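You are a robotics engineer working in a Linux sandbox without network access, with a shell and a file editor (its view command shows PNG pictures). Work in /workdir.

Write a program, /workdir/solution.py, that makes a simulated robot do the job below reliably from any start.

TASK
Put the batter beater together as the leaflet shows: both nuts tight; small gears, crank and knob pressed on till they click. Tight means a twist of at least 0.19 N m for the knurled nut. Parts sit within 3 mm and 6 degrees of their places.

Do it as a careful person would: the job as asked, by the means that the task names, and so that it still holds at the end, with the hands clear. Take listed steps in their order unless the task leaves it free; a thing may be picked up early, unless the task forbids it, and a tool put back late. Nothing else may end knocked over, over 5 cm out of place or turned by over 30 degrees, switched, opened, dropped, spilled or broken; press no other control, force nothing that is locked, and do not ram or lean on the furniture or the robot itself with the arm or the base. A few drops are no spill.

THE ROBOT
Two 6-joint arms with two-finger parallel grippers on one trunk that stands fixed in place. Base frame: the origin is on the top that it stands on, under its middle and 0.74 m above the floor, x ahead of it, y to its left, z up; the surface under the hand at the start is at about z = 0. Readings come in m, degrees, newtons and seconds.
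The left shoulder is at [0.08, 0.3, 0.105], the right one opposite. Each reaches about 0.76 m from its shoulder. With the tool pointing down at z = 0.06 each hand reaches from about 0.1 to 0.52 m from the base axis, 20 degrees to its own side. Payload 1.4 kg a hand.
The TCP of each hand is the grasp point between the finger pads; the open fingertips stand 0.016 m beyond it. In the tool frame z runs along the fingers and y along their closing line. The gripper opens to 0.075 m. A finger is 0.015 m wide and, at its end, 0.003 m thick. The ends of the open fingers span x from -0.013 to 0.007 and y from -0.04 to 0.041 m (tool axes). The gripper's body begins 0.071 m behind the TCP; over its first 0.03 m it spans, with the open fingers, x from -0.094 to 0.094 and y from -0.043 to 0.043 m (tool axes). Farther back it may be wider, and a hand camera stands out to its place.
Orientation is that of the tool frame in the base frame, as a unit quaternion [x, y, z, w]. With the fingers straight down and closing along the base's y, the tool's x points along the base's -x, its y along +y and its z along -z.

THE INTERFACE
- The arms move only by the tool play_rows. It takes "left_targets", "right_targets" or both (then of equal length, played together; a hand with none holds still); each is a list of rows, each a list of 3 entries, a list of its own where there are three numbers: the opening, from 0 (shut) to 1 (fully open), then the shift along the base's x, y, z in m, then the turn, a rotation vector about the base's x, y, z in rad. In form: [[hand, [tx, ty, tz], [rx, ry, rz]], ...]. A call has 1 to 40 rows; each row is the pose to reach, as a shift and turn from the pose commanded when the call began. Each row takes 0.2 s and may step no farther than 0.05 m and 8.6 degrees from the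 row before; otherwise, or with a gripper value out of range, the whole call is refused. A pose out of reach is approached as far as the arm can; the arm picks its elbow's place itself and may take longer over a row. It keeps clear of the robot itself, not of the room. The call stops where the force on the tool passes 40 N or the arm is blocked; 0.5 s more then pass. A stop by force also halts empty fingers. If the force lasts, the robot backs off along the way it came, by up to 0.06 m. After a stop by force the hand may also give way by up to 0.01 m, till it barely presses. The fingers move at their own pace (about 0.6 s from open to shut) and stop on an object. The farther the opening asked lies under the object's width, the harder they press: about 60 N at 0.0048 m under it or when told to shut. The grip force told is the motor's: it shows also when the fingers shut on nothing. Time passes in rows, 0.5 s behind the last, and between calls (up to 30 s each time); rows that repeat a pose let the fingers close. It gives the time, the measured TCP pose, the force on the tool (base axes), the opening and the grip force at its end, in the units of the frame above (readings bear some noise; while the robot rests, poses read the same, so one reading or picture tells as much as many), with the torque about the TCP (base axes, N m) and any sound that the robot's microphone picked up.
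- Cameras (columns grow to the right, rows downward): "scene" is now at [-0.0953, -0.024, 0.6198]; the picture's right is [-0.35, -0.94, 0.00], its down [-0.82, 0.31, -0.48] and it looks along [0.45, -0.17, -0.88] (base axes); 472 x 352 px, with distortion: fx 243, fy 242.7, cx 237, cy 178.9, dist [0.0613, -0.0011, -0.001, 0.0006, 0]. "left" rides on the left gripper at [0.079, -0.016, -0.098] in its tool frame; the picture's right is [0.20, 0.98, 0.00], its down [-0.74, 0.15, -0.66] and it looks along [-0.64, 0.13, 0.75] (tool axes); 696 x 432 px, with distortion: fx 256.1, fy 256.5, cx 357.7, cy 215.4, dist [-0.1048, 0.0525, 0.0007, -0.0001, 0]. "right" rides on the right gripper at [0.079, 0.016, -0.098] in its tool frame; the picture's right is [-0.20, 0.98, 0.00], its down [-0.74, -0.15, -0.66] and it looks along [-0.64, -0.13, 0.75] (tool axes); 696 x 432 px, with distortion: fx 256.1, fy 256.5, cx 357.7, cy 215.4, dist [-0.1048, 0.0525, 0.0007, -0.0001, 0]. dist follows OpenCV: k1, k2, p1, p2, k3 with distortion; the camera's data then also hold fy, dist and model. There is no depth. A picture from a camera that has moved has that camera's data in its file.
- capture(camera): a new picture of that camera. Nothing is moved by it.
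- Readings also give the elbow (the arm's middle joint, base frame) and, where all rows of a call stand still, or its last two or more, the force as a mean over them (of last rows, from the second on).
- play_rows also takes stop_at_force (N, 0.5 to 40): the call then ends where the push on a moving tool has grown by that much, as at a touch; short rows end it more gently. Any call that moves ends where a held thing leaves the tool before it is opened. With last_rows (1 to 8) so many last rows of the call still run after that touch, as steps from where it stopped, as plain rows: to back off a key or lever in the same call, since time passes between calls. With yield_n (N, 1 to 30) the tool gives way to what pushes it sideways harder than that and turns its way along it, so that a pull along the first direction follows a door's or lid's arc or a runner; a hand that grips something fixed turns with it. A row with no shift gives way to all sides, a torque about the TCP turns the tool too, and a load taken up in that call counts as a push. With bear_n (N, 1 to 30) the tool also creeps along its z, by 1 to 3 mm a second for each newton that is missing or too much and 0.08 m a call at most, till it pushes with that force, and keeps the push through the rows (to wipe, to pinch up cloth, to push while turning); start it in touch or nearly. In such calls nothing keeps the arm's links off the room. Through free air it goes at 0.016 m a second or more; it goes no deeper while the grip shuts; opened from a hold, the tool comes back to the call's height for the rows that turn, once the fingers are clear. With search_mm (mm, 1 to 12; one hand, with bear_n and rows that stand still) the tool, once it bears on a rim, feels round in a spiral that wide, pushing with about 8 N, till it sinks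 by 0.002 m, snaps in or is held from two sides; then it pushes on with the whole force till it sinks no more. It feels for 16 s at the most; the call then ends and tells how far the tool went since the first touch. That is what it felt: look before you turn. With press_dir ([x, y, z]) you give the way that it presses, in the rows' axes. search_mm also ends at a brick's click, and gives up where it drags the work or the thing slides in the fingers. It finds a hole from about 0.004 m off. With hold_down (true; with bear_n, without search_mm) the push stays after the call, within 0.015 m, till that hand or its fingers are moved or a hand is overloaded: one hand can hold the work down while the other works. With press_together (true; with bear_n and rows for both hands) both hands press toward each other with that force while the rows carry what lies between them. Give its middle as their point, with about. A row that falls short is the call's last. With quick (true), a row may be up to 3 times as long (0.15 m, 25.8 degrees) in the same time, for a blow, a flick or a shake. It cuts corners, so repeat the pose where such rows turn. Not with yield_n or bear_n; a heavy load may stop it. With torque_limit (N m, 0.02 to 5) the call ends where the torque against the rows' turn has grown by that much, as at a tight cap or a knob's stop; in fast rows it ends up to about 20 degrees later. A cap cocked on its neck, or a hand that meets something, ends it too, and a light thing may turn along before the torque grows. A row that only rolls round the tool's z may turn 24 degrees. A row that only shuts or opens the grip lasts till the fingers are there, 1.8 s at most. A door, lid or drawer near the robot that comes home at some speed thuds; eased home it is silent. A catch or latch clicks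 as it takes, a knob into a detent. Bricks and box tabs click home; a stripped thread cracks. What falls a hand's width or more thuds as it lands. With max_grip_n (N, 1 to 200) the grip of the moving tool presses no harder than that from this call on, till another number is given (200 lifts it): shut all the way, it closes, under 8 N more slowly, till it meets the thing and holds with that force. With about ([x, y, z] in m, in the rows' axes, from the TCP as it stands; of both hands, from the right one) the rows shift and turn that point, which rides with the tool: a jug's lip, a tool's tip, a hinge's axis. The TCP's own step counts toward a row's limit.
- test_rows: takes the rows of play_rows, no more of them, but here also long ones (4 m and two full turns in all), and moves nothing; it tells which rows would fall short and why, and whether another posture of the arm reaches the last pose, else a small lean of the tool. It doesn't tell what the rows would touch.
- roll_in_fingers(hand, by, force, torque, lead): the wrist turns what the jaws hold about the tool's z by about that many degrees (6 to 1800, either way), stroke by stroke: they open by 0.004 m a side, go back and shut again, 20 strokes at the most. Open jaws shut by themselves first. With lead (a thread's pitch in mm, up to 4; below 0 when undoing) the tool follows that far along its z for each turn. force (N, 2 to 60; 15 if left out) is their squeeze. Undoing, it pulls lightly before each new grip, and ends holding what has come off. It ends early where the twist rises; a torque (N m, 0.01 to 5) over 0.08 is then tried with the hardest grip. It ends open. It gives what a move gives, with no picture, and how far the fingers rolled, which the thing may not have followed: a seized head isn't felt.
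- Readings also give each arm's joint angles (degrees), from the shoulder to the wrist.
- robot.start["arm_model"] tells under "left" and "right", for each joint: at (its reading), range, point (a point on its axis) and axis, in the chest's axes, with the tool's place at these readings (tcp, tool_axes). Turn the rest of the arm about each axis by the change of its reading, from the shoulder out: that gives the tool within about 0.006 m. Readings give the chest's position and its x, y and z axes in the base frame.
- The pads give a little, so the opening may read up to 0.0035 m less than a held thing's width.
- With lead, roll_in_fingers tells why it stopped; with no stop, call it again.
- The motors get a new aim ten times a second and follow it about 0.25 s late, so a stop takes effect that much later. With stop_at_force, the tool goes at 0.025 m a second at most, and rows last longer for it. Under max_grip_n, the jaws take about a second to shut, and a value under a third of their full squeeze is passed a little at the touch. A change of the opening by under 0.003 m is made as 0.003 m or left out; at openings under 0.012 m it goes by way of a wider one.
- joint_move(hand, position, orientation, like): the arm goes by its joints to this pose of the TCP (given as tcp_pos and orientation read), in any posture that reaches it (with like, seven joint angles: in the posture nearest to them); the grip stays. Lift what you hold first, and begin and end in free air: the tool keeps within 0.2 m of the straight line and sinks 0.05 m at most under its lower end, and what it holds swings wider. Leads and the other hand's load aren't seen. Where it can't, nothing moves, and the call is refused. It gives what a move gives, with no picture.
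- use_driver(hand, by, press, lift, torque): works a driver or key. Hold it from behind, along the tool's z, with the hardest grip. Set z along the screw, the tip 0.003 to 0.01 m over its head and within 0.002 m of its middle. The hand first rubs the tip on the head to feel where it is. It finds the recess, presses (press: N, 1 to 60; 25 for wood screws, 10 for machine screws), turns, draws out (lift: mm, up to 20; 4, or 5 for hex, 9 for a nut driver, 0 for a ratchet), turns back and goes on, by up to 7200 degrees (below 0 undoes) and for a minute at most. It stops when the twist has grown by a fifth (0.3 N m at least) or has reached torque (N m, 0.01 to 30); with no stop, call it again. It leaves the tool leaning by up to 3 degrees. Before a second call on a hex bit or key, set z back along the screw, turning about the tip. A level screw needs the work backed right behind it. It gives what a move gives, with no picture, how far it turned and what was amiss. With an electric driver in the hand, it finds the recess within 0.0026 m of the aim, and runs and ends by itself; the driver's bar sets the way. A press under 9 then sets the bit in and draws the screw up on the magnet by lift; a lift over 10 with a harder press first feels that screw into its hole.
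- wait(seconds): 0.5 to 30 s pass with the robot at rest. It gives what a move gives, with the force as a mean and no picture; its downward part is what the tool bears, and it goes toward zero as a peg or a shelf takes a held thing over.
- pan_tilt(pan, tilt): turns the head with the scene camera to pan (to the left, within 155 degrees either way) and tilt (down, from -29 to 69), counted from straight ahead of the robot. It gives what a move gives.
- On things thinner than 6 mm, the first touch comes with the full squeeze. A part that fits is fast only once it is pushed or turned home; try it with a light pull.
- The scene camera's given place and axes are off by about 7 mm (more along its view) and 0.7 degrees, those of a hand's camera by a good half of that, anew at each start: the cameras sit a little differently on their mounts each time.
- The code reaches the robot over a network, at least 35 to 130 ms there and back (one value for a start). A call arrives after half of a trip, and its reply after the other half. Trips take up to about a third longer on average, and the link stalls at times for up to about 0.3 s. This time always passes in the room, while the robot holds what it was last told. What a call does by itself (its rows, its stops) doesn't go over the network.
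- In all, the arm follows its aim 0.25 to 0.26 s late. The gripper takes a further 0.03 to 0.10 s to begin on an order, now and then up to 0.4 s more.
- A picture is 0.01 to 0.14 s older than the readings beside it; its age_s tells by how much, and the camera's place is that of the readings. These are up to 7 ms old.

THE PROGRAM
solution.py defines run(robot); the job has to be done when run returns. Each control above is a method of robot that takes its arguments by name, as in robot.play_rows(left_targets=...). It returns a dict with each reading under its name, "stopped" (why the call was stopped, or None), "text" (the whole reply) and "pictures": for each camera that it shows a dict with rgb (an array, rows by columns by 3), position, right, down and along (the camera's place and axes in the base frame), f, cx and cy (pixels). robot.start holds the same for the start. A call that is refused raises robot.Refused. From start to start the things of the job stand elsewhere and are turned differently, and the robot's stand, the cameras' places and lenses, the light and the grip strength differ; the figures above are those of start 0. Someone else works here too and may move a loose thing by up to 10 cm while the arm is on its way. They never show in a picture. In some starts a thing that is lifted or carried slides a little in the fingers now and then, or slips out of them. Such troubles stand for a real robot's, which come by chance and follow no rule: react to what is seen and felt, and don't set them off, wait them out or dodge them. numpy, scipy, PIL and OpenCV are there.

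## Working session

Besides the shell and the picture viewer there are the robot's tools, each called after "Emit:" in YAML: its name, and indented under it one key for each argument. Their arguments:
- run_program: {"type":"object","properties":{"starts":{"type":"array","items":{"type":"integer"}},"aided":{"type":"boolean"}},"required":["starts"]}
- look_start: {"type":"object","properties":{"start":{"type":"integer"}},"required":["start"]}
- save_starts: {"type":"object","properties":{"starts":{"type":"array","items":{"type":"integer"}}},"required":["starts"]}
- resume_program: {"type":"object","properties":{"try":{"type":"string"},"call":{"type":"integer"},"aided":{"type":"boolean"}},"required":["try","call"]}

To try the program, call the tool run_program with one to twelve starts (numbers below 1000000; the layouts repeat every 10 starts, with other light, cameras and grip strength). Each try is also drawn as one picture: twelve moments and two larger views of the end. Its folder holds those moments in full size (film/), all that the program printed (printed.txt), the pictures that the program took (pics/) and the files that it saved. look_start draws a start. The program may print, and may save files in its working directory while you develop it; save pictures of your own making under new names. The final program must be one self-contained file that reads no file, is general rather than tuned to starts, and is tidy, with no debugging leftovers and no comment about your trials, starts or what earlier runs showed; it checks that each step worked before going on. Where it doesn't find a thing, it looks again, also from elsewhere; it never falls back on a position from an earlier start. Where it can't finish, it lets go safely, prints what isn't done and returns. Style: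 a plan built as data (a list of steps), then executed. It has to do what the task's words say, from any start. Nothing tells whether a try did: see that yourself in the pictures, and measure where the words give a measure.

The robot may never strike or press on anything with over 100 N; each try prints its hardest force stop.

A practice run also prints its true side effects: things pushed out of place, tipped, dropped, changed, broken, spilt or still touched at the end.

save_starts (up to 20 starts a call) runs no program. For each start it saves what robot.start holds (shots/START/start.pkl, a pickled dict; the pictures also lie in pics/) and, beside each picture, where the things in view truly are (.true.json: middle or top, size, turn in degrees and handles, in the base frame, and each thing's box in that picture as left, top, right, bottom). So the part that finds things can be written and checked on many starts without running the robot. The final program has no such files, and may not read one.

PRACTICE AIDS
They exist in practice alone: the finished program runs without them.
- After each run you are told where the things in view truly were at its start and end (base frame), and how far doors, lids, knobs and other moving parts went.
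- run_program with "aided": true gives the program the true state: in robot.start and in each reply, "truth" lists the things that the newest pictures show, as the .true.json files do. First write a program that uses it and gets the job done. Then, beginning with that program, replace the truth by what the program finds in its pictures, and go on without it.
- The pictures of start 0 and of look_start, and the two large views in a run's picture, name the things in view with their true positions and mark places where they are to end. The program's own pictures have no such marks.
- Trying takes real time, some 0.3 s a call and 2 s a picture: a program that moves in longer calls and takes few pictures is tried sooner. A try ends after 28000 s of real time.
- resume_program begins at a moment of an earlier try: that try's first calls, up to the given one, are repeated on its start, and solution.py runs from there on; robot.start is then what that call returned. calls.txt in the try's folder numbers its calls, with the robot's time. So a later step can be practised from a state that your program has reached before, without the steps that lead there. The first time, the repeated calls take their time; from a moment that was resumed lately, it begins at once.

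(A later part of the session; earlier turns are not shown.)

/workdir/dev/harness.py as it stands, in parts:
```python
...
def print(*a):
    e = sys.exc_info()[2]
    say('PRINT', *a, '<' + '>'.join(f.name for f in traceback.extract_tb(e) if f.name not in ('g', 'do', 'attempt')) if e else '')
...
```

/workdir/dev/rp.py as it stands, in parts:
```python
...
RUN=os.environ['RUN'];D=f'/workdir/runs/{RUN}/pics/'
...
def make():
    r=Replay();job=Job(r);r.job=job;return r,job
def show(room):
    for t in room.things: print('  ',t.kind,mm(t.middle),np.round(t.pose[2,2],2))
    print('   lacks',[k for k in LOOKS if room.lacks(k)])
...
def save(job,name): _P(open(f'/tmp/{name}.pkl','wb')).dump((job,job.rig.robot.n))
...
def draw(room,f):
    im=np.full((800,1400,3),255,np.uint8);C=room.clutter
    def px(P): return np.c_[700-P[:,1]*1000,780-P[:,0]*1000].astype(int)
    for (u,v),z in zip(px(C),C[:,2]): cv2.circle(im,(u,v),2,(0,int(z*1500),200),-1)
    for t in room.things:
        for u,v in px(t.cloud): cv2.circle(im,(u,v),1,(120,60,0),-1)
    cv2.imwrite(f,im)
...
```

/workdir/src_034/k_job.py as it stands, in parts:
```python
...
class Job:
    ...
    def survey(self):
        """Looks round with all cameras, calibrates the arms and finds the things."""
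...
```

View /workdir/runs/037_start60/film.png

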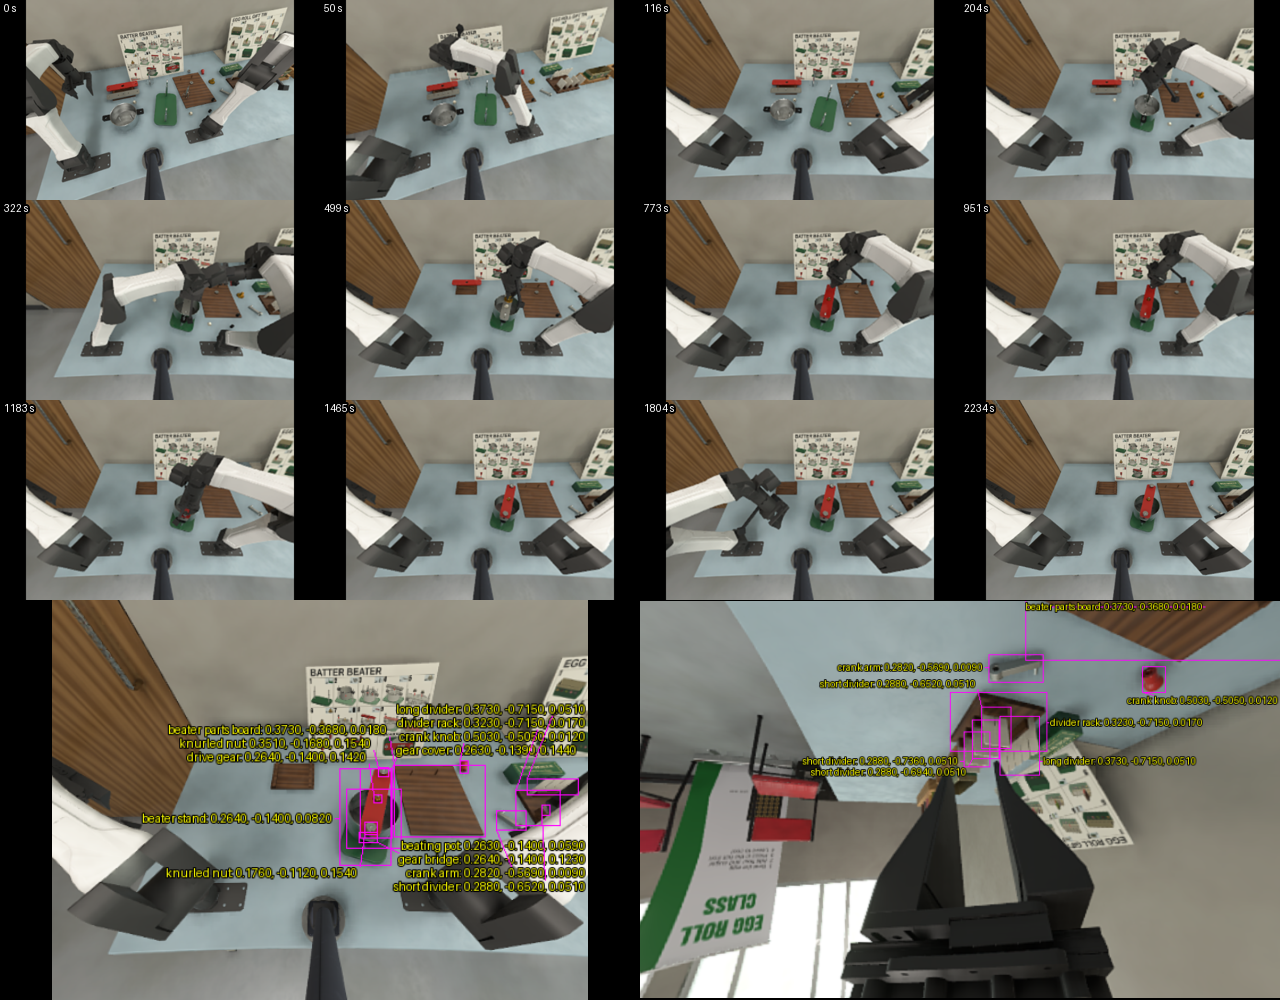

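```bash
cd /workdir; cat src/i_planning.py; sed -n 40,200p src/g_room.py
```

```text
# ---------------------------------------------------------------- choosing grasps

ABOVE = 0.045
FIRMEST = 36.0
AWKWARD = 5.0


class Pinch:
    """A place where the fingers may take a part, in mm and degrees.

    bearing and roll turn the closing line from the part's y; span is the widest that the fingers pass as they leave;
    depths tell how far their tips go beyond the place; cost is how much worse than the part's best pinch it is.
    """

    def __init__(self, point, width, depths, bearing=0, roll=0, span=0, cost=0.0):
        self.frame = shift(np.array(point) * MM) @ turns(2, bearing * DEG) @ turns(0, roll * DEG)
        self.width, self.span = width * MM, max(span, width) * MM
        self.depths, self.cost = np.array(depths) * MM, cost


class Grasp:
    """One way of holding a part: the tool's pose in the part's frame, and the middle of the touch in the tool's."""

    def __init__(self, pinch, flip, pitch, depth):
        self.width, self.span, self.place, self.pitch = pinch.width, pinch.span, pinch.frame[:3, 3], pitch
        self.touch = np.array([np.interp(depth, [0, 0.008, 0.012], [0.0005, -0.0029, -0.0046]), Gripper.MIDDLE[1], 0.016 - depth])
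        self.pose = pinch.frame @ turns(2, flip) @ turns(1, np.pi - pitch) @ shift(-self.touch)
        self.cost = pinch.cost + 0.1 * (pinch.depths.max() - depth) / MM + 0.4 * pitch ** 2


class Part:
    """How a kind of part is handled: its weight, the turns that leave it looking the same, and its pinches."""

    def __init__(self, kind, weight, copies, *pinches, reversible=False):
        self.shape, self.weight, self.pinches = SHAPES[kind], weight, pinches
        self.turns = turns(2, np.arange(copies) * 2 * np.pi / copies)
        if reversible:
            self.turns = np.vstack([self.turns, self.turns @ self.shape.overturn])

    def grasps(self):
        """The grasps in which nothing but the fingers' faces meets the part."""
        skin, grasps = cKDTree(self.shape.cloud), []
        for pinch in self.pinches:
            spheres = gripper(pinch.width + 5 * MM).spheres
            margin = spheres[:, 3] + np.interp(-spheres[:, 2], [-0.012, 0.06], [0, 5 * MM])
            for flip in (0,) if self.shape.is_round else (0, np.pi):
                for pitch, depth in itertools.product(np.arange(-140, 141, 10) * DEG, pinch.depths):
                    grasp = Grasp(pinch, flip, pitch, depth)
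                    leeway = self.leeway(grasp)
                    if leeway > 0.5 * MM and (skin.query(carry(grasp.pose, spheres[:, :3]))[0] > margin).all():
                        grasp.cost += 2 * np.exp(-leeway / (1.5 * MM))
                        grasps.append(grasp)
        return grasps

    def leeway(self, grasp):
        """How far the fingers' faces may be off before they shut on a wider place of the part."""
        x, y, z = (carry(inv(grasp.pose), self.shape.cloud) - Gripper.MIDDLE).T
        back, inner = (np.interp(-z, -Gripper.SECTIONS[:, 0], Gripper.SECTIONS[:, column]) for column in (1, 2))
        proud = np.abs(y) - grasp.width / 2 - inner
        return np.max([z - 16 * MM, x - 6 * MM, back - x], axis=0)[(proud > 1.5 * MM) & (proud < 8 * MM)].min(initial=1)

    def distrust(self, failed):
        """Makes grasps that are like one that failed less likely to be chosen."""
        for grasp in self.grasps:
            grasp.cost += (grasp.width == failed.width) * np.exp(-((grasp.pitch - failed.pitch) / (15 * DEG)) ** 2)

    def tools(self, pose):
        """The tool's poses for each look-alike turn of the part and each grasp."""
        return pose @ self.turns[:, None] @ np.array([grasp.pose for grasp in self.grasps])


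def rim_pinch(bearing):
    return Pinch((-66.3 * np.sin(bearing * DEG), 66.3 * np.cos(bearing * DEG), 72), 2, (11,), bearing, span=8, cost=abs(bearing) / 60)


ROUND = 24
PARTS = {kind: Part(kind, *details, reversible=kind == "sleeve") for kind, details in {
    "pot": (2.0, 2, *map(rim_pinch, (-35, -20, 0, 20, 35))),
    "beater": (0.3, ROUND, Pinch((0, 0, 83), 11.7, (4, 8)), Pinch((0, 0, 104), 5.8, (3, 7), cost=0.6),
               Pinch((0, 0, 30), 42, (12,), cost=4.0)),
    "bridge": (1.7, 2, *(Pinch((x, 0, 4), 44, (2, 4, 7), cost=x / 30) for x in (0, 20, 45))),
    "small gear": (0.1, ROUND, Pinch((0, 0, 14.2), 14.8, (2, 3.5)), Pinch((0, 0, 3.5), 24, (3,), cost=3.0)),
    "drive gear": (1.2, ROUND, Pinch((0, 0, 25), 17.8, (4, 7, 11))),
    "sleeve": (0.05, ROUND, Pinch((0, 0, 12), 15.2, (4, 7))),
    "cover": (1.0, 2, *(Pinch((x, 0, 3.7), 50, (2, 4, 7), cost=x / 30) for x in (0, 20, 45))),
    "nut": (0.4, ROUND, Pinch((0, 0, 7.6), 24.3, (3,)), Pinch((0, 0, 4.1), 24.3, (3,), cost=3.0)),
    "crank": (0.9, 1, Pinch((0, 0, 7), 21.4, (4, 7)), Pinch((22, 0, 6), 14, (4, 7), cost=0.3),
              Pinch((58, 0, 22), 5.8, (4, 7), 90, cost=1.0), *(Pinch((28, 0, 5.5), 11.1, (4,), roll=roll) for roll in (90, -90))),
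    "knob": (0.1, ROUND, Pinch((0, 0, 29), 25.4, (4, 8), cost=0.4), Pinch((0, 0, 12), 17.6, (4, 7), span=25.4)),
}.items()}


def station_costs(space, part, pose, rise, leaving):
    """How awkward it is to have a part at a pose and so far above it, for each look-alike turn and each grasp."""
    tools, chain = part.tools(pose), space.arm.chain
    costs = np.full(tools.shape[:2], np.inf)
    usable = (np.abs(tools[..., 2, 1]) < 0.55) & (slack(chain.solve(tools)) > 1.5 * DEG)
    if not usable.any():
        return costs
    low, high = chain.solve(tools[usable]), chain.reach(shift(rise * Z) @ tools[usable])
    leaning = angle_between(chain.tool(high)[:, :3, 2], tools[usable][:, :3, 2])
    found = (1.2 * np.exp(-np.minimum(slack(low), slack(high)) / (6 * DEG)) + leaning / (3 * DEG)
             + 0.3 * (low[:, 4] / (60 * DEG)) ** 2 + 0.15 * (low[:, 5] / (90 * DEG)) ** 2)
    found[slack(high) <= 0] = np.inf
    gaps = np.array([grasp.span if leaving else grasp.width for grasp in part.grasps])[np.nonzero(usable)[1]] + 6 * MM
    for q, gap in itertools.product((low, high), np.unique(gaps)):
        some = np.isfinite(found) & (gaps == gap)
        under, beside = space.margins(q[some], gap)
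        narrowness = 2.5 * np.exp(-beside / (4 * MM)) + np.exp(-under / (1.5 * MM))
        found[some] += np.where(np.minimum(under, beside) > -1.2 * MM, narrowness, np.inf)
    costs[usable] = found
    return costs


def pressing_costs(chain, tools, touches, pose):
    """How badly tool poses suit a firm push along a part's axis, by the wrist's strain and the fingers' lever; up to 1 will do."""
    q = chain.solve(tools)
    frames = chain.frames(q)
    levers = [np.cross(frames[..., joint, :3, axis], pose[:3, 3] - frames[..., joint, :3, 3])[..., 2]
              for joint, axis in enumerate(JOINT_AXES)]
    strain = -FIRMEST * np.stack(levers, axis=-1) / STIFFNESS
    aside = np.linalg.norm(touches[..., :2], axis=-1) > 12 * MM
    return np.nan_to_num(np.linalg.norm(strain[..., 3:], axis=-1) / (38 * DEG)) + 2 * (slack(q + strain) < 0) + 4 * aside


def stroke_costs(costs):
    """For each turn and grasp of a round part: the cost of the best clockwise stroke that starts there."""
    worst = np.maximum.accumulate([np.roll(costs, steps, axis=0) for steps in range(15)])
    return (worst + 20 / (np.arange(15) + 1)[:, None, None]).min(axis=0) - 2


class Carry:
    """A way to take a part to a pose: the arm, the grasp, and the look-alike turn of the part to which that refers."""

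    def __init__(self, arm, part, start_costs, end, end_costs):
        totals = start_costs.min(axis=0) + end_costs.min(axis=0) + [grasp.cost for grasp in part.grasps]
        best = totals.argmin()
        start_turn, end_turn = (part.turns[costs[:, best].argmin()] for costs in (start_costs, end_costs))
        self.arm, self.grasp, self.cost, self.end, self.last = arm, copy.copy(part.grasps[best]), totals[best], end, True
        self.grasp.pose, self.relabel = end_turn @ self.grasp.pose, start_turn @ inv(end_turn)


def stopovers(room, thing):
    """Poses in which a thing could rest on the bare table, with room round it and within easy reach of both arms."""
    grid = table_grid(((0.12, -0.3), (0.46, 0.4)), 0, 0.015).reshape(-1, 3)
    others = np.vstack([other.cloud for other in room.things if other is not thing] + [room.leaflets, room.clutter])
    others, shape = cKDTree(others[:, :2]), thing.shape
    merit = np.minimum(others.query(grid[:, :2])[0], 0.075)
    merit -= 0.12 * np.linalg.norm(grid - room.first("stand").middle * [1, 0.5, 0], axis=1)
    for _ in range(3):
        spot = grid[merit.argmax()]
        merit[np.linalg.norm(grid - spot, axis=1) < 0.09] = -np.inf
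        for rest in LOOKS[thing.kind].rests:
            count = 1 if shape.is_round and rest[2, 2] > 0.99 else 0 if rest[2, 2] < -0.99 else 7
            for swing in turns(2, np.arange(count) * 2 * np.pi / 7):
                pose = room.resting(shape, shift(spot) @ swing @ rest @ shift(-shape.middle))
                if others.query(carry(pose, shape.sparse)[:, :2])[0].min() > 0.012:
                    yield pose


def seat_costs(space, step, seat, final=False):
    """How awkward it is to put a step's part on and fasten it, for each look-alike turn and each grasp.

    Unless the grasp is the final one, the part can be taken anew for fastening.
    """
    part = PARTS[step.kind]
    costs = station_costs(space, part, seat, step.travel + HOVER, True)
    if step.fastening == "press":
        pressing = pressing_costs(space.arm.chain, part.tools(seat), np.array([grasp.place for grasp in part.grasps]), seat)
        return costs + (2 * pressing if final else 0.7 * np.where(pressing > 1, 1.4, pressing))
    if step.fastening == "screw":
        return stroke_costs(costs) if final else np.minimum(stroke_costs(costs), costs + 1.8)
    return costs


def plan_hold(room, thing, step):
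    """The best way to take hold of a part that is on its pins."""
    costs = {arm: seat_costs(room.space(arm, [thing], parked=True), step, thing.pose, True) for arm in room.rig.arms.values()}
    return min((Carry(arm, PARTS[thing.kind], costs[arm], thing.pose, costs[arm]) for arm in costs), key=lambda way: way.cost)


def plan_carry(room, thing, step, seat):
    """The best way to take a thing to its seat, or else to a stopover from where that is easier."""
    part, arms = PARTS[thing.kind], list(room.rig.arms.values())
    spaces = {arm: room.space(arm, [thing], parked=True) for arm in arms}
    picks = {arm: station_costs(spaces[arm], part, thing.pose, ABOVE, False) for arm in arms}
    seats = {arm: seat_costs(spaces[arm], step, seat) for arm in arms}
    best = min((Carry(arm, part, picks[arm], seat, seats[arm]) for arm in arms), key=lambda way: way.cost)
    for pose in stopovers(room, thing) if best.cost > AWKWARD else ():
        stops = {arm: station_costs(spaces[arm], part, pose, ABOVE, False) for arm in arms}
        way = min((Carry(arm, part, picks[arm], pose, stops[arm]) for arm in arms), key=lambda way: way.cost)
        way.cost = 1 + 0.6 * way.cost + min(Carry(arm, part, stops[arm], seat, seats[arm]).cost for arm in arms)
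        if way.cost < best.cost:
            best, way.last = way, False
    return best


def viewpoints(space, points, solids, eyes, distances, elevations):
    """Joint vectors, best first, from which an arm's camera sees some points, across the sight of other eyes."""
    arm, rng, middle, count = space.arm, space.room.rng, points.mean(axis=0), 12000
    distance, height = rng.uniform(*distances, count), rng.uniform(*elevations, count) * DEG
    cameras = turns(2, rng.uniform(-np.pi, np.pi, count)) @ turns(1, np.pi / 2 + height)
    sights = cameras[:, :3, 2].copy()
    cameras = (cameras @ turns(2, rng.uniform(-np.pi, np.pi, count)) @ turns(0, rng.uniform(-30, 5, count) * DEG)
               @ turns(1, rng.uniform(-38, 38, count) * DEG))
    cameras[:, :3, 3] = middle - distance[:, None] * sights
    q = arm.chain.solve(cameras @ inv(arm.chain.mount))
    q, cameras, sights, distance = (values[slack(q) > 6 * DEG] for values in (q, cameras, sights, distance))
    merit = -0.25 * np.abs(q - arm.q) @ REACHES - distance / distances[0] + 0.8 * sights[:, 2]
    for eye in eyes:
        merit -= 1.5 * (unit(sights[:, :2]) @ unit((middle - eye)[:2])) ** 2
    merit += 3 * arm.lens.shows(arm.lens.pixels(carry(inv(cameras), points)), 25).mean(axis=1)
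    merit -= 4 * np.maximum(-40 * DEG - q[:, 1], 0)
    batches = (batch[space.clearance(q[batch]) > 14 * MM] for batch in np.array_split(np.argsort(-merit), 8))
    order = np.array(list(itertools.islice(itertools.chain.from_iterable(batches), 100)), int)
    for k in order:
        fingers = moved_solids(gripper(arm.gap).solids, cameras[k] @ inv(arm.chain.mount))
        merit[k] -= 4 * hidden(cameras[k, :3, 3], points, np.concatenate([*solids, fingers])).mean()
    return q[order[np.argsort(-merit[order])]]
    def loosely(self, fit, spread):
        """The thing's frame for a fit: free to slide, and also to tip unless it stands squarely."""
        pose, swing = self.squared(), spread / self.shape.radius
        spreads = [spread] * 3 + [swing] * 3 if pose is None else [spread, spread, 0.2 * MM, 0, 0, swing]
        return [shift(self.middle), fit.loose(spreads), shift(-self.middle) @ (self.pose if pose is None else pose)]

    def overlaps(self, other):
        """Whether two things that were found would fill the same place."""
        if other.grip is not None or "board" in (self.kind, other.kind):
            return False
        smaller, larger = sorted((self, other), key=lambda thing: thing.shape.radius)
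        return np.mean(cKDTree(larger.cloud).query(smaller.cloud)[0] < 4 * MM) > 0.3


class Room:
    """What is known to stand on the table. While things are looked for, all room up to some height counts as taken."""

    def __init__(self, rig):
        self.rig, self.things, self.missed = rig, [], []
        self.leaflets = self.clutter = np.zeros((0, 3))
        self.unseen, self.far_side, self.rng = 0.175, 0.57, np.random.default_rng(0)

    def add(self, thing):
        """Takes in a thing that was found; a large one may have passed for clutter till now."""
        self.things.append(thing)
        if thing.kind in LARGE:
            self.clutter = self.clutter[~within(self.clutter, thing.cloud, 0.03)]

    def first(self, kind):
        return next((thing for thing in self.things if thing.kind == kind), None)

    def lacks(self, kind):
        return LOOKS[kind].count - sum(thing.kind == kind for thing in self.things)

    def loose(self, kind):
        return [thing for thing in self.things if thing.kind == kind and thing.base is None]

    def credit(self, thing):
        """0 within a leaflet; below 1 where a thing of this kind was looked for in vain before, or where no hand could take it."""
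        if np.mean(cKDTree(self.leaflets).query(thing.cloud, distance_upper_bound=6 * MM)[0] < 1) > 0.25:
            return 0
        vain = sum(other.kind == thing.kind and np.linalg.norm(other.middle - thing.middle) < 0.02 for other in self.missed)
        return 0.75 ** (vain + (thing.middle[0] > FARTHEST))

    def in_pot(self, thing):
        pot = self.first("pot")
        return pot is not None and pot is not thing and np.linalg.norm((thing.middle - pot.middle)[:2]) < POT_RADIUS

    def floor(self, points):
        """Height of the table or the parts board under some points."""
        heights = np.zeros(points.shape[:-1])
        board = self.first("board")
        if board:
            inside = np.abs(carry(inv(board.pose), points)[..., :2]) < board.shape.cloud[:, :2].max(axis=0)
            heights[inside.all(axis=-1)] = LEVELS[1]
        return heights

    def resting(self, shape, pose):
        """The pose raised or lowered till the shape touches the floor."""
        points = carry(pose, shape.cloud)
        return shift(0, 0, (self.floor(points) - points[:, 2]).max()) @ pose

    def space(self, arm, without=(), parked=False):
        """The free space for an arm without some things, with the other arm where it is or parked."""
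        clouds = [thing.cloud for thing in self.things if thing.grip is None and thing not in without]
        clouds += [self.leaflets, self.clutter, [(9, 9, 9)]]
        other = self.rig.other(arm)
        return Space(self, arm, np.vstack(clouds), other.mirrored(PARKED) if parked else other.q)


def room_between(ours, theirs):
    """For each posture: the least distance from the spheres round an arm to some others, each as middles and radii."""
    distances = cdist(ours[0].reshape(-1, 3), theirs[0]) - theirs[1]
    return (distances.min(axis=1).reshape(len(ours[0]), -1) - ours[1]).min(axis=1)


class Space:
    """Tells how far an arm stays from everything else, and finds it a way.

    The robot refuses to come near itself by its own reckoning of where its arms are, so that counts beside the truth.
    """

    def __init__(self, room, arm, cloud, other):
        self.room, self.arm, self.tree, self.extra = room, arm, cKDTree(cloud), 5 * MM
        self.other = {True: np.zeros((0, 4)), False: BODY}
        self.keep_from(other)

    def keep_from(self, q):
        """Takes up the room that the other arm needs at a joint vector."""
        other = self.room.rig.other(self.arm)
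        for truly, frames in ((True, other.chain.frames(q)), (False, other.chain.read_frames(q))):
            middles, radii, links = arm_spheres(frames, other.gap, other.carried, True)
            self.other[truly] = np.vstack([self.other[truly], np.c_[middles, radii + truly * (links == 6) * HANDS_APART]])

    def margins(self, q, gap, load=None):
        """For each joint vector, the room left above the floor and the room left to all else.

        A load is given as points in the tool's frame.
        """
        if not len(q):
            return np.zeros((2, 0))
        frames, wide = self.arm.chain.frames(q), []
        for truly, others in self.other.items():
            middles, radii, links = arm_spheres(frames if truly else self.arm.chain.read_frames(q), gap, load, True)
            far = links > (0 if truly else 1)
            wide.append(room_between((middles[:, far], radii[far]), (others[:, :3], others[:, 3])))
        hand, trunk = links == 6, links < 2
        folded = np.linalg.norm(middles[:, hand, None] - middles[:, None, trunk], axis=-1) - radii[hand, None] - radii[trunk]
        wide = np.min([*wide, folded.min(axis=(1, 2))], axis=0) - self.extra
        middles, radii, links = arm_spheres(frames, gap, load)
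        nearest = np.minimum(self.tree.query(middles[:, links > 0], distance_upper_bound=0.075)[0],
                             self.room.far_side - middles[:, links > 0, 0]) - radii[links > 0]
        low = middles[:, links > 1, 2] - np.maximum(self.room.floor(middles[:, links > 1]), self.room.unseen) - radii[links > 1]
        return np.minimum([low.min(axis=1), np.minimum(wide, nearest.min(axis=1))], 0.035)

    def clearance(self, q, load=None):
        """Room left round the arm for each joint vector; negative also where it is out of reach."""
        result, reached = np.full(len(q), -1.0), slack(q) > 0
        result[reached] = self.margins(q[reached], self.arm.gap, load).min(axis=0)
        return result

    def way(self, goal):
        """Joint vectors that lead from where the arm is to a goal, passing things at a safe distance."""
        arm, rng = self.arm, self.room.rng
        load, ends = arm.carried, np.array([arm.q, goal])
        tips, snug = arm.chain.tool(ends)[:, :3, 3], self.clearance(ends, load=load) - 3 * MM

        def spare(q):
            away = cdist(arm.chain.tool(q)[:, :3, 3], tips)
            return self.clearance(q, load=load) - np.minimum((snug + 0.15 * away).min(axis=1), PASSING)

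        def passable(start, end):
            count = 3 + int(np.abs(end - start) @ REACHES / 0.015)
            line = np.linspace(start, end, count)[1:-1]
            return all((spare(line[first::4]) >= 0).all() for first in range(min(4, len(line))))

        if passable(*ends):
            return [goal]
        raised = [q + np.array([0, -back, 0, -tip, 0, 0]) * DEG for q in ends for back in (6, 14, 25, 40) for tip in (0, 25)]
        around = np.array(raised)[rng.integers(len(raised), size=150)]
        blend = rng.random((150, 6)) * (rng.random((150, 6)) < 0.5)
        around += blend * (around[::-1] - around) + rng.standard_normal((150, 6)) * np.array([12, 12, 15, 15, 15, 20]) * DEG
        nodes = np.vstack([raised, around])
        nodes = np.vstack([ends, nodes[spare(nodes) > 3 * MM][:70]])
        costs = cdist(nodes * (REACHES + 0.1), nodes * (REACHES + 0.1)) + 0.03
        costs[0, 1], proven = np.inf, set()
        for _ in range(400):
            lengths, before = dijkstra(costs, indices=0, return_predecessors=True)
            if np.isinf(lengths[1]):
                break
            route = [1]
            while route[0]:
                route.insert(0, before[route[0]])
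            for leg in set(zip(route, route[1:])) - proven:
                if not passable(*nodes[list(leg)]):
                    costs[leg] = np.inf
                    break
                proven.add(leg)
            else:
                return list(nodes[route[1:]])
        return None
```

```bash
cd /workdir; ls shots | tr '\n' ' '; echo; cat dev/st.py | head -30; cat dev/py; sed -n 240,275p src/h_finding.py; sed -n 770,830p runs/037_start60/calls.txt | cut -c1-100 | head -30
```

```text
0 1 2 3 4 5 53 54 55 56 57 58 59 6 7 8 9 
# load a saved state offline: from st import *; job=load('018_start0/s0185')
import sys,glob,pickle,numpy as np,time
G={'__name__':'<run_path>'}
src=''.join(open(f).read() for f in sorted(glob.glob('/workdir/src/*.py')))
exec(compile(src,'src','exec'),G); globals().update({k:v for k,v in G.items() if k!='__name__'})
np.set_printoptions(precision=2, suppress=True, linewidth=200)
class _U(pickle.Unpickler):
    def persistent_load(self, p):
        return None if p[0]=='robot' else SHAPES[p[1]] if p[0]=='shape' else G[p[1]] if p[0]=='class' else next(s for s in PLAN if s.name==p[1])
def load(p): return _U(open(f'/workdir/runs/{p}.pkl','rb')).load()[0]
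def rec(r): return pickle.load(open(f'/workdir/runs/{r}/rec.pkl','rb'))
def mm(v): return np.round(np.asarray(v)*1e3,1)
def dev6(P): return f'{mm(P[:3,3])} {np.round(rotation_of(P)/DEG,1)}'
def nearest(job,arm,q=None):
    mid,rad,links=arm_spheres(arm.chain.frames(arm.q if q is None else q),arm.gap); out=[]
    for t in job.room.things:
        if t.grip is None:
            d,i=cKDTree(t.cloud).query(mid); k=np.argmin(d-rad); out.append((mm(d[k]-rad[k]),t.kind,links[k],mm(carry(inv(arm.tool),mid[k])),mm(carry(inv(t.pose),t.cloud[i[k]]))))
    return sorted(out,key=lambda o:o[0])[:3]
#!/bin/bash
cd /workdir; PYTHONPATH=/workdir/dev:$PYTHONPATH OMP_NUM_THREADS=1 OPENBLAS_NUM_THREADS=1 exec python3 "$@"
                    break
        for merit, thing in sorted(found, key=lambda entry: -entry[0] * self.room.credit(entry[1])):
            believed = merit * self.room.credit(thing) ** 0.5 > (0.45 if thing.kind == "pot" else 0.55)
            if believed and self.room.lacks(thing.kind) and not any(map(thing.overlaps, self.room.things)):
                self.room.add(thing)

    def clutter(self, landmarks):
        """Points on the leaflets, and on all else that stands on the table besides the things that were found."""
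        grid, view = table_grid(TABLE, 12 * MM, CELL), self.top_view(12 * MM)
        taken = (bulky(self.bareness(view, grid)) & (self.room.floor(grid) == 0))[::3, ::3]
        feet, brown = grid[::3, ::3][taken] * [1, 1, 0], likeness(view, LOOKS["board"].colour)[::3, ::3][taken] > 0.4
        apart = cKDTree(np.vstack([thing.cloud[:, :2] for thing in self.room.things])).query(feet[:, :2])[0]
        sheet = leaflet_plane(landmarks)
        rise = (feet[:, 0] - sheet[0] - sheet[1] * feet[:, 1]) / sheet[2]
        slopes = [feet + height * Z + (height - rise)[:, None] * sheet[2] * X for height in np.arange(0, 0.28, 0.007)]
        leaflets = np.vstack([slope[(rise > 0.05) & (rise < 0.08)] for slope in slopes]
                             + [(feet + rise[:, None] * Z)[(rise > 0) & (apart > 0.045)]])
        columns = feet[(apart > 0.03) & (rise < -0.02), None] + np.arange(0.02, 0.11, 0.01)[:, None] * Z
        free = np.zeros(columns.shape[:2])
        for picture in self.pictures:
            features = np.float32(picture.features)
            bare = np.maximum(likeness(features * np.float32([0.5, 1, 1, 1]), np.zeros(3)), likeness(features, LOOKS["board"].colour))
            free += sample(opened(bare > 0.5, 5), picture.project(columns)) > 0.5
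        return thinned(leaflets, 6 * MM), thinned(np.vstack([feet[brown & (rise < 0)] + LEVELS[1] * Z, columns[free < 2]]), 6 * MM)


def leaflet_plane(landmarks):
    """The leaning leaflets' face as a, b and c in x = a + b y + c z."""
    high = landmarks[(landmarks[:, 2] > 0.03) & (landmarks[:, 0] > 0.45)]
    if len(high) < 30:
        return np.array([9, 0, 1])
    terms, weights = np.c_[np.ones(len(high)), high[:, 1:]], np.ones(len(high))
    for spread in np.geomspace(0.03, 0.002, 8):
        plane = np.linalg.lstsq(terms * weights[:, None], high[:, 0] * weights, rcond=None)[0]
        weights = 1 / (1 + ((terms @ plane - high[:, 0]) / spread) ** 2)
    return plane
770 1390.6 s test_rows
771 1394.2 s play_rows
772 1394.2 s capture
773 1394.4 s test_rows
774 1397.6 s play_rows
775 1397.6 s capture
776 1398.0 s test_rows
777 1400.9 s play_rows
778 1401.0 s capture
779 1401.3 s test_rows
780 1403.5 s play_rows
781 1403.5 s capture
782 1403.7 s test_rows
783 1406.2 s play_rows
784 1406.3 s capture
785 1407.0 s test_rows
786 1409.2 s play_rows
787 1409.3 s capture
788 1410.5 s test_rows
789 1416.5 s play_rows
790 1416.5 s capture
791 1417.4 s test_rows
792 1422.7 s play_rows
793 1423.7 s play_rows
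794 1423.7 s capture
795 1423.9 s test_rows
796 1427.9 s play_rows
797 1428.7 s test_rows
798 1432.2 s play_rows
799 1432.3 s capture
```

Emit:
save_starts:
  starts: [60,66,67]

```text
shots/60: start.pkl, pics/000_scene.true.json, pics/000_right.true.json, pics/000_left.true.json
shots/66: start.pkl, pics/000_scene.true.json, pics/000_right.true.json, pics/000_left.true.json
shots/67: start.pkl, pics/000_scene.true.json, pics/000_right.true.json, pics/000_left.true.json
```

```bash
cd /workdir; cat > dev/s60.py <<'E'
from rp import *
r,job=make();job.survey();show(job.room);save(job,RUN+'_survey');draw(job.room,f'/workdir/v/{RUN}_map.png')
print(len(job.room.clutter),len(job.room.leaflets))
E
(time RUN=037_start60 dev/py dev/s60.py) > /tmp/o60.txt 2>&1 &
(time RUN=037_start66 dev/py dev/s60.py) > /tmp/o66.txt 2>&1; wait; cat /tmp/o60.txt /tmp/o66.txt
```

```text
   stand [ 256.5 -142.1   84. ] 1.0
   pot [238.1 102.4  42.1] 1.0
   bridge [424.9 103.6  28.2] 1.0
   cover [500.9 103.7  20.5] 1.0
   board [ 366.5 -370.9   17.8] 1.0
   nut [ 410.9 -378.    13.9] 1.0
   small gear [352.7  42.3   9. ] 1.0
   small gear [ 182.2 -279.4    9. ] 1.0
   nut [ 539.1 -414.2    5.9] 1.0
   knob [ 497.2 -508.3   11.7] 0.18
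   sleeve [ 168.3 -397.    10.5] 1.0
   beater [484.2 -87.   56.9] 1.0
   sleeve [ 235.4 -450.4   18.4] 1.0
   beater [ 307.3 -294.8   64.8] 1.0
   drive gear [ 389.7 -529.2   22.5] 1.0
   crank [ 359.9 -488.9   13.7] 0.43
   lacks []
14432 5156

real	2m48.326s
user	2m37.424s
sys	0m0.840s
   stand [262.7 -66.1  83.9] 1.0
   cover [492.8  75.7  20.5] 1.0
   bridge [427.6 153.2  27.4] 0.99
   board [ 365.  -372.3   17.8] 1.0
   pot [251.  200.7  42.1] 1.0
   small gear [ 373.  -279.5   17. ] 1.0
   small gear [ 168.4 -406.2    9.1] 1.0
   nut [ 264.6 -558.4    5.9] 1.0
   nut [ 480.4 -387.7   13.9] 1.0
   sleeve [ 247.2 -491.9    7.6] -0.0
   crank [ 461.2 -111.2    8.5] -0.01
   sleeve [ 516.3 -159.7   10.5] 1.0
   drive gear [ 432.2 -184.5   22.5] 1.0
   beater [ 391.5 -339.4   64.8] 1.0
   knob [ 474.1 -450.3   19.1] 0.18
   beater [ 457.4 -582.    17. ] -0.23
   lacks []
15841 5201

real	1m55.710s
user	1m48.622s
sys	0m0.651s
```

```bash
cd /workdir; awk '{print $1,$2,$4}' runs/037_start60/calls.txt | awk 'NR>700{ if ($2-p>15) print "gap before",$1,$2-p,$3; p=$2 } NR<=700{p=$2}'; ls runs/037_start60/pics/*.png | sed 's/.*\///; s/.png//' | sort -n | awk -F_ '$1>690' | tr '\n' ' '; sed -n 55,145p src/h_finding.py; sed -n 178,245p src/h_finding.py
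```

```text
gap before 767 30 test_rows
gap before 823 30.1 test_rows
gap before 881 30 test_rows
gap before 939 30 test_rows
gap before 998 30 test_rows
gap before 1058 30 test_rows
gap before 1119 30.1 test_rows
gap before 1180 30 test_rows
691_right 698_right 704_right 726_right 732_right 738_right 753_left 754_right 758_right 763_left 766_left 769_left 772_left 775_left 778_left 781_left 784_left 787_left 793_right 796_right 799_right 802_right 806_right 809_right 813_right 816_right 819_right 825_left 828_left 831_left 834_left 837_left 840_left 843_left 846_left 850_left 855_right 858_right 861_right 864_right 867_right 870_right 873_right 876_right 882_left 885_left 888_left 891_left 894_left 897_left 900_left 903_left 906_left 911_right 914_right 917_right 921_right 924_right 927_right 930_right 933_right 936_right 941_left 944_left 947_left 950_left 953_left 956_left 959_left 962_left 966_left 971_right 974_right 977_right 980_right 983_right 986_right 989_right 992_right 995_right 1000_left 1003_left 1006_left 1009_left 1012_left 1016_left 1020_left 1023_left 1026_left 1031_right 1034_right 1037_right 1040_right 1043_right 1046_right 1049_right 1052_right 1055_right 1061_left 1064_left 1068_left 1071_left 1074_left 1077_left 1080_left 1084_left 1087_left 1092_right 1095_right 1098_right 1101_right 1104_right 1107_right 1110_right 1113_right 1116_right 1122_left 1125_left 1128_left 1131_left 1134_left 1137_left 1140_left 1143_left 1146_left 1151_right 1154_right 1157_right 1160_right 1164_right 1167_right 1171_right 1175_right 1178_right 1184_left 1187_left 1190_left 1193_left 1197_left 1200_left 1203_left 1206_left 1209_left 1214_right 1217_right 1220_right 1223_right 1226_right 1229_right 1232_right 1236_right 1240_right 1246_left 1249_left 1252_left 1255_left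 1258_left 1261_left 1264_left 1267_left 1270_left 1275_right 1278_right 1281_right 1284_right 1287_right 1290_right 1293_right 1296_right     return ndimage.binary_dilation(opened(ndimage.binary_closing(bare < 0.5, iterations=2), 27), iterations=2)


def within(grid, points, distance):
    """The cells of a view from above that are no farther than a distance from one of some points."""
    return cKDTree(points[:, :2]).query(grid[..., :2], distance_upper_bound=distance)[0] < 1


def footprint(points):
    """Filters that average over a patch shaped like these points from above, and over a border round it."""
    reach = int(np.abs(points[:, :2]).max() / CELL) + 9
    patch = np.zeros((2 * reach + 1,) * 2, bool)
    patch[tuple((points[:, :2] / CELL).round().astype(int).T + reach)] = True
    patch = ndimage.binary_closing(patch, np.ones((3, 3)))
    gap = ndimage.distance_transform_edt(~patch)
    border = (gap > 2) & (gap < 8)
    return np.float32(patch / patch.sum()), np.float32(border / border.sum())


class Search:
    """Looks for things in a set of pictures whose poses are known."""

    def __init__(self, room, pictures):
        self.room, self.pictures, self.top_views = room, pictures, {}
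        for picture in pictures:
            if picture.features is None:
                picture.features = np.float16(table_features(picture))

    def features_at(self, points):
        """What most pictures show at some points of the room."""
        stack = np.full((len(self.pictures),) + points.shape[:-1] + (4,), np.nan, np.float32)
        for layer, picture in zip(stack, self.pictures):
            pixels, sight = picture.project(points), picture.pose[:3, 3] - points
            seen = picture.shows(pixels) & (sight[..., 2] > 0.33 * np.linalg.norm(sight, axis=-1))
            if seen.any():
                layer[seen] = sample(np.float32(picture.features), pixels[seen])
        count = np.isfinite(stack).sum(axis=0)
        stack.sort(axis=0)
        return np.nan_to_num(np.take_along_axis(stack, (count * [0.49, 0.49, 0.49, 0.3]).astype(int)[None], 0)[0]) * (count > 1)

    def top_view(self, height):
        if height not in self.top_views:
            strips = np.array_split(table_grid(TABLE, height, CELL), 8)
            self.top_views[height] = np.vstack([self.features_at(strip) for strip in strips])
        return self.top_views[height]

    def bareness(self, features, points):
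        """From 0 to 1: how much features seen at some points look like the bare table or board."""
        table = likeness(features * np.float32([0.5, 1, 1, 1]), np.zeros(3))
        return np.maximum(table, likeness(features, LOOKS["board"].colour) * (self.room.floor(points) > 0))

    def hints(self, kind, perch):
        """Places where the view from above suggests a kind of thing, so high above the floor: some rough poses for each."""
        look, shape = LOOKS[kind], SHAPES[kind]
        grid, view = table_grid(TABLE, look.seen_at + perch, CELL), self.top_view(look.seen_at + perch)
        signs = presence(np.dstack([view[..., :3], opened(view[..., 3], 7)]), look)
        if kind == "pot":
            signs = np.maximum(view[..., 3], likeness(view, np.array(BLACK)))
        bare = self.bareness(view, grid)
        known = np.vstack([thing.cloud for thing in self.room.things if thing.kind != "board" and thing.grip is None] + [(9, 9, 0)])
        under, level = (known[:, 2] < perch + 5 * MM) & (perch > 0), known[:, 2] < look.seen_at + perch + 0.03
        if kind in SMALL:
            signs[bulky(bare) & ~within(grid, known[under], 0.04)] = 0
        taken = within(grid, known[level & ~under], 5 * MM)
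        signs[taken], bare[taken] = 0, 0.7
        against = np.float32((1 if kind == "pot" else 0.5) * signs + (0.4 if kind in SMALL else 0.2) * (1 - bare))
        answers, upper = [], shape.cloud[shape.cloud[:, 2] > look.seen_at - 15 * MM]
        for rest in look.rests:
            count = 48 if kind in LARGE else 1 if shape.is_round and abs(rest[2, 2]) > 0.99 else 24
            poses = turns(2, np.arange(count) * 2 * np.pi / count) @ rest @ shift(-shape.middle)
            strengths = np.empty((count, *signs.shape), np.float16)
            for strength, (patch, border) in zip(strengths, (footprint(carry(pose, upper)) for pose in poses)):
                strength[:] = cv2.filter2D(signs, -1, patch, borderType=cv2.BORDER_CONSTANT) - cv2.filter2D(against, -1, border)
            answers.append((poses, strengths))
        best = np.max([strengths.max(axis=0) for _, strengths in answers], axis=0)
        for _ in range(24 if look.shiny else 5):
            if best.max() < 0.1:
                return
            apart = np.linalg.norm(grid - grid.reshape(-1, 3)[best.argmax()], axis=-1)
            near, guesses = apart < np.clip(0.35 * shape.radius, 0.008, 0.016), []
            for poses, strengths in answers:
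                chosen = np.argsort(-strengths[:, near].max(axis=1))[:1 if kind in LARGE else 3]
                if kind == "small gear":
                    chosen = np.arange(0, len(poses), 2)
                for k in np.union1d(chosen, (chosen + len(poses) // 2) % len(poses)):
                    guesses.append(shift(grid[near][strengths[k, near].argmax()] * [1, 1, 0]) @ poses[k])
            yield guesses
            best[apart < max(0.6 * shape.radius, 0.02)] = 0

    def shaft_signs(self, poses, pictures):
        """For each of many poses of a beater: how well the flanks of its shaft agree with some pictures."""

    def best_views(self, point, count=8):
        """The pictures that show a point from nearest."""
        clear = [picture for picture in self.pictures if picture.shows(picture.project(point), 10)
                 and not hidden(picture.pose[:3, 3], point[None], picture.blockers)[0]]
        return sorted(clear, key=lambda picture: np.linalg.norm(picture.pose[:3, 3] - point))[:count]

    def trial(self, kind, pose, pictures, spread):
        """A fit of one thing that may move about its middle by the spreads given."""
        fit, middle = Fit(), carry(pose, SHAPES[kind].middle)
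        for picture in pictures:
            fit.view(picture, [picture.pose])
        fit.thing(SHAPES[kind], [shift(middle), fit.loose(spread), shift(-middle) @ pose])
        for thing in self.room.things:
            if thing.kind in ("pot", "stand") and thing.grip is None:
                fit.thing(thing.shape, [thing.pose])
        return fit

    def examine(self, kind, poses, perch):
        """Fits a thing's outline from each of some rough poses, about so high above the floor; gives the best one's merit and pose."""
        look, shape = LOOKS[kind], SHAPES[kind]
        lever = max(shape.radius, 0.02)
        spread = [4 * MM, 4 * MM, 2 * MM, 2 * MM / lever, 2 * MM / lever, 4 * MM / lever]
        if kind in SMALL and np.ptp(self.room.floor(carry(poses[0], shape.cloud))) > 0:
            poses, spread[3:5] = poses[:1] + poses, [4.5 * MM / lever] * 2
        if perch:
            spread[2:5] = [5 * MM] + [min(9 * MM / lever, 12 * DEG)] * 2
        if not self.room.things:
            spread = [4 * MM, 4 * MM, 5 * MM, 1 * DEG, 1 * DEG, 2 * DEG]
        pictures = self.best_views(carry(poses[0], shape.middle) * [1, 1, 0] + (look.seen_at + perch) * Z)
        if len(pictures) < 2:
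            return 0.0, poses[0]
        fits = [self.trial(kind, shift((perch + rest) * Z) @ self.room.resting(shape, pose), pictures, spread)
                for pose in poses for rest in look.perches]
        scores = [fit.seek([0], np.arange(6), self.room.rng, 3000 if perch else 1500 if number < 2 else 600)
                  for number, fit in enumerate(fits)]
        results = []
        for fit in (fits[k] for k in np.union1d(np.argsort(scores)[-3:], 0)):
            fit = self.trial(kind, fit.pose(fit.things[0][1]), pictures, 1.5 * np.array(spread))
            if kind in DETAILS:
                fit.seek_detail(0, DETAILS[kind], np.arange(6), self.room.rng)
            fit.refine([0], (3, 2, 1.5))
            support, mass = fit.support(0)
            if kind == "beater":  # any straight edge passes for its shaft, so its bows have to show as well
                support = min(support, fit.support(0, first_piece=1)[0])
            results.append((support * mass / (mass + 25), fit.pose(fit.things[0][1])))
        support, pose = max(results, key=lambda result: result[0])
        present = presence(self.features_at(carry(pose, shape.sparse)), look).mean()
        return support / DETAILS.get(kind, look).outline * min(0.5 + present, 1) * (0.8 if perch else 1), pose

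    def find(self, kinds, perches=(0,)):
        """Adds the things of these kinds that the room still lacks, the clearest first; they may lie at some heights."""
        found = []
        for kind in filter(self.room.lacks, kinds):
            clear = []
            for poses, perch in self.candidates(kind, perches):
                merit, pose = self.examine(kind, poses, perch)
                thing = Thing(kind, pose)
                found.append((merit, thing))
                if merit * self.room.credit(thing) > 0.92 and not any(map(thing.overlaps, clear)):
                    clear.append(thing)
                if len(clear) == self.room.lacks(kind):
                    break
        for merit, thing in sorted(found, key=lambda entry: -entry[0] * self.room.credit(entry[1])):
            believed = merit * self.room.credit(thing) ** 0.5 > (0.45 if thing.kind == "pot" else 0.55)
            if believed and self.room.lacks(thing.kind) and not any(map(thing.overlaps, self.room.things)):
                self.room.add(thing)
```

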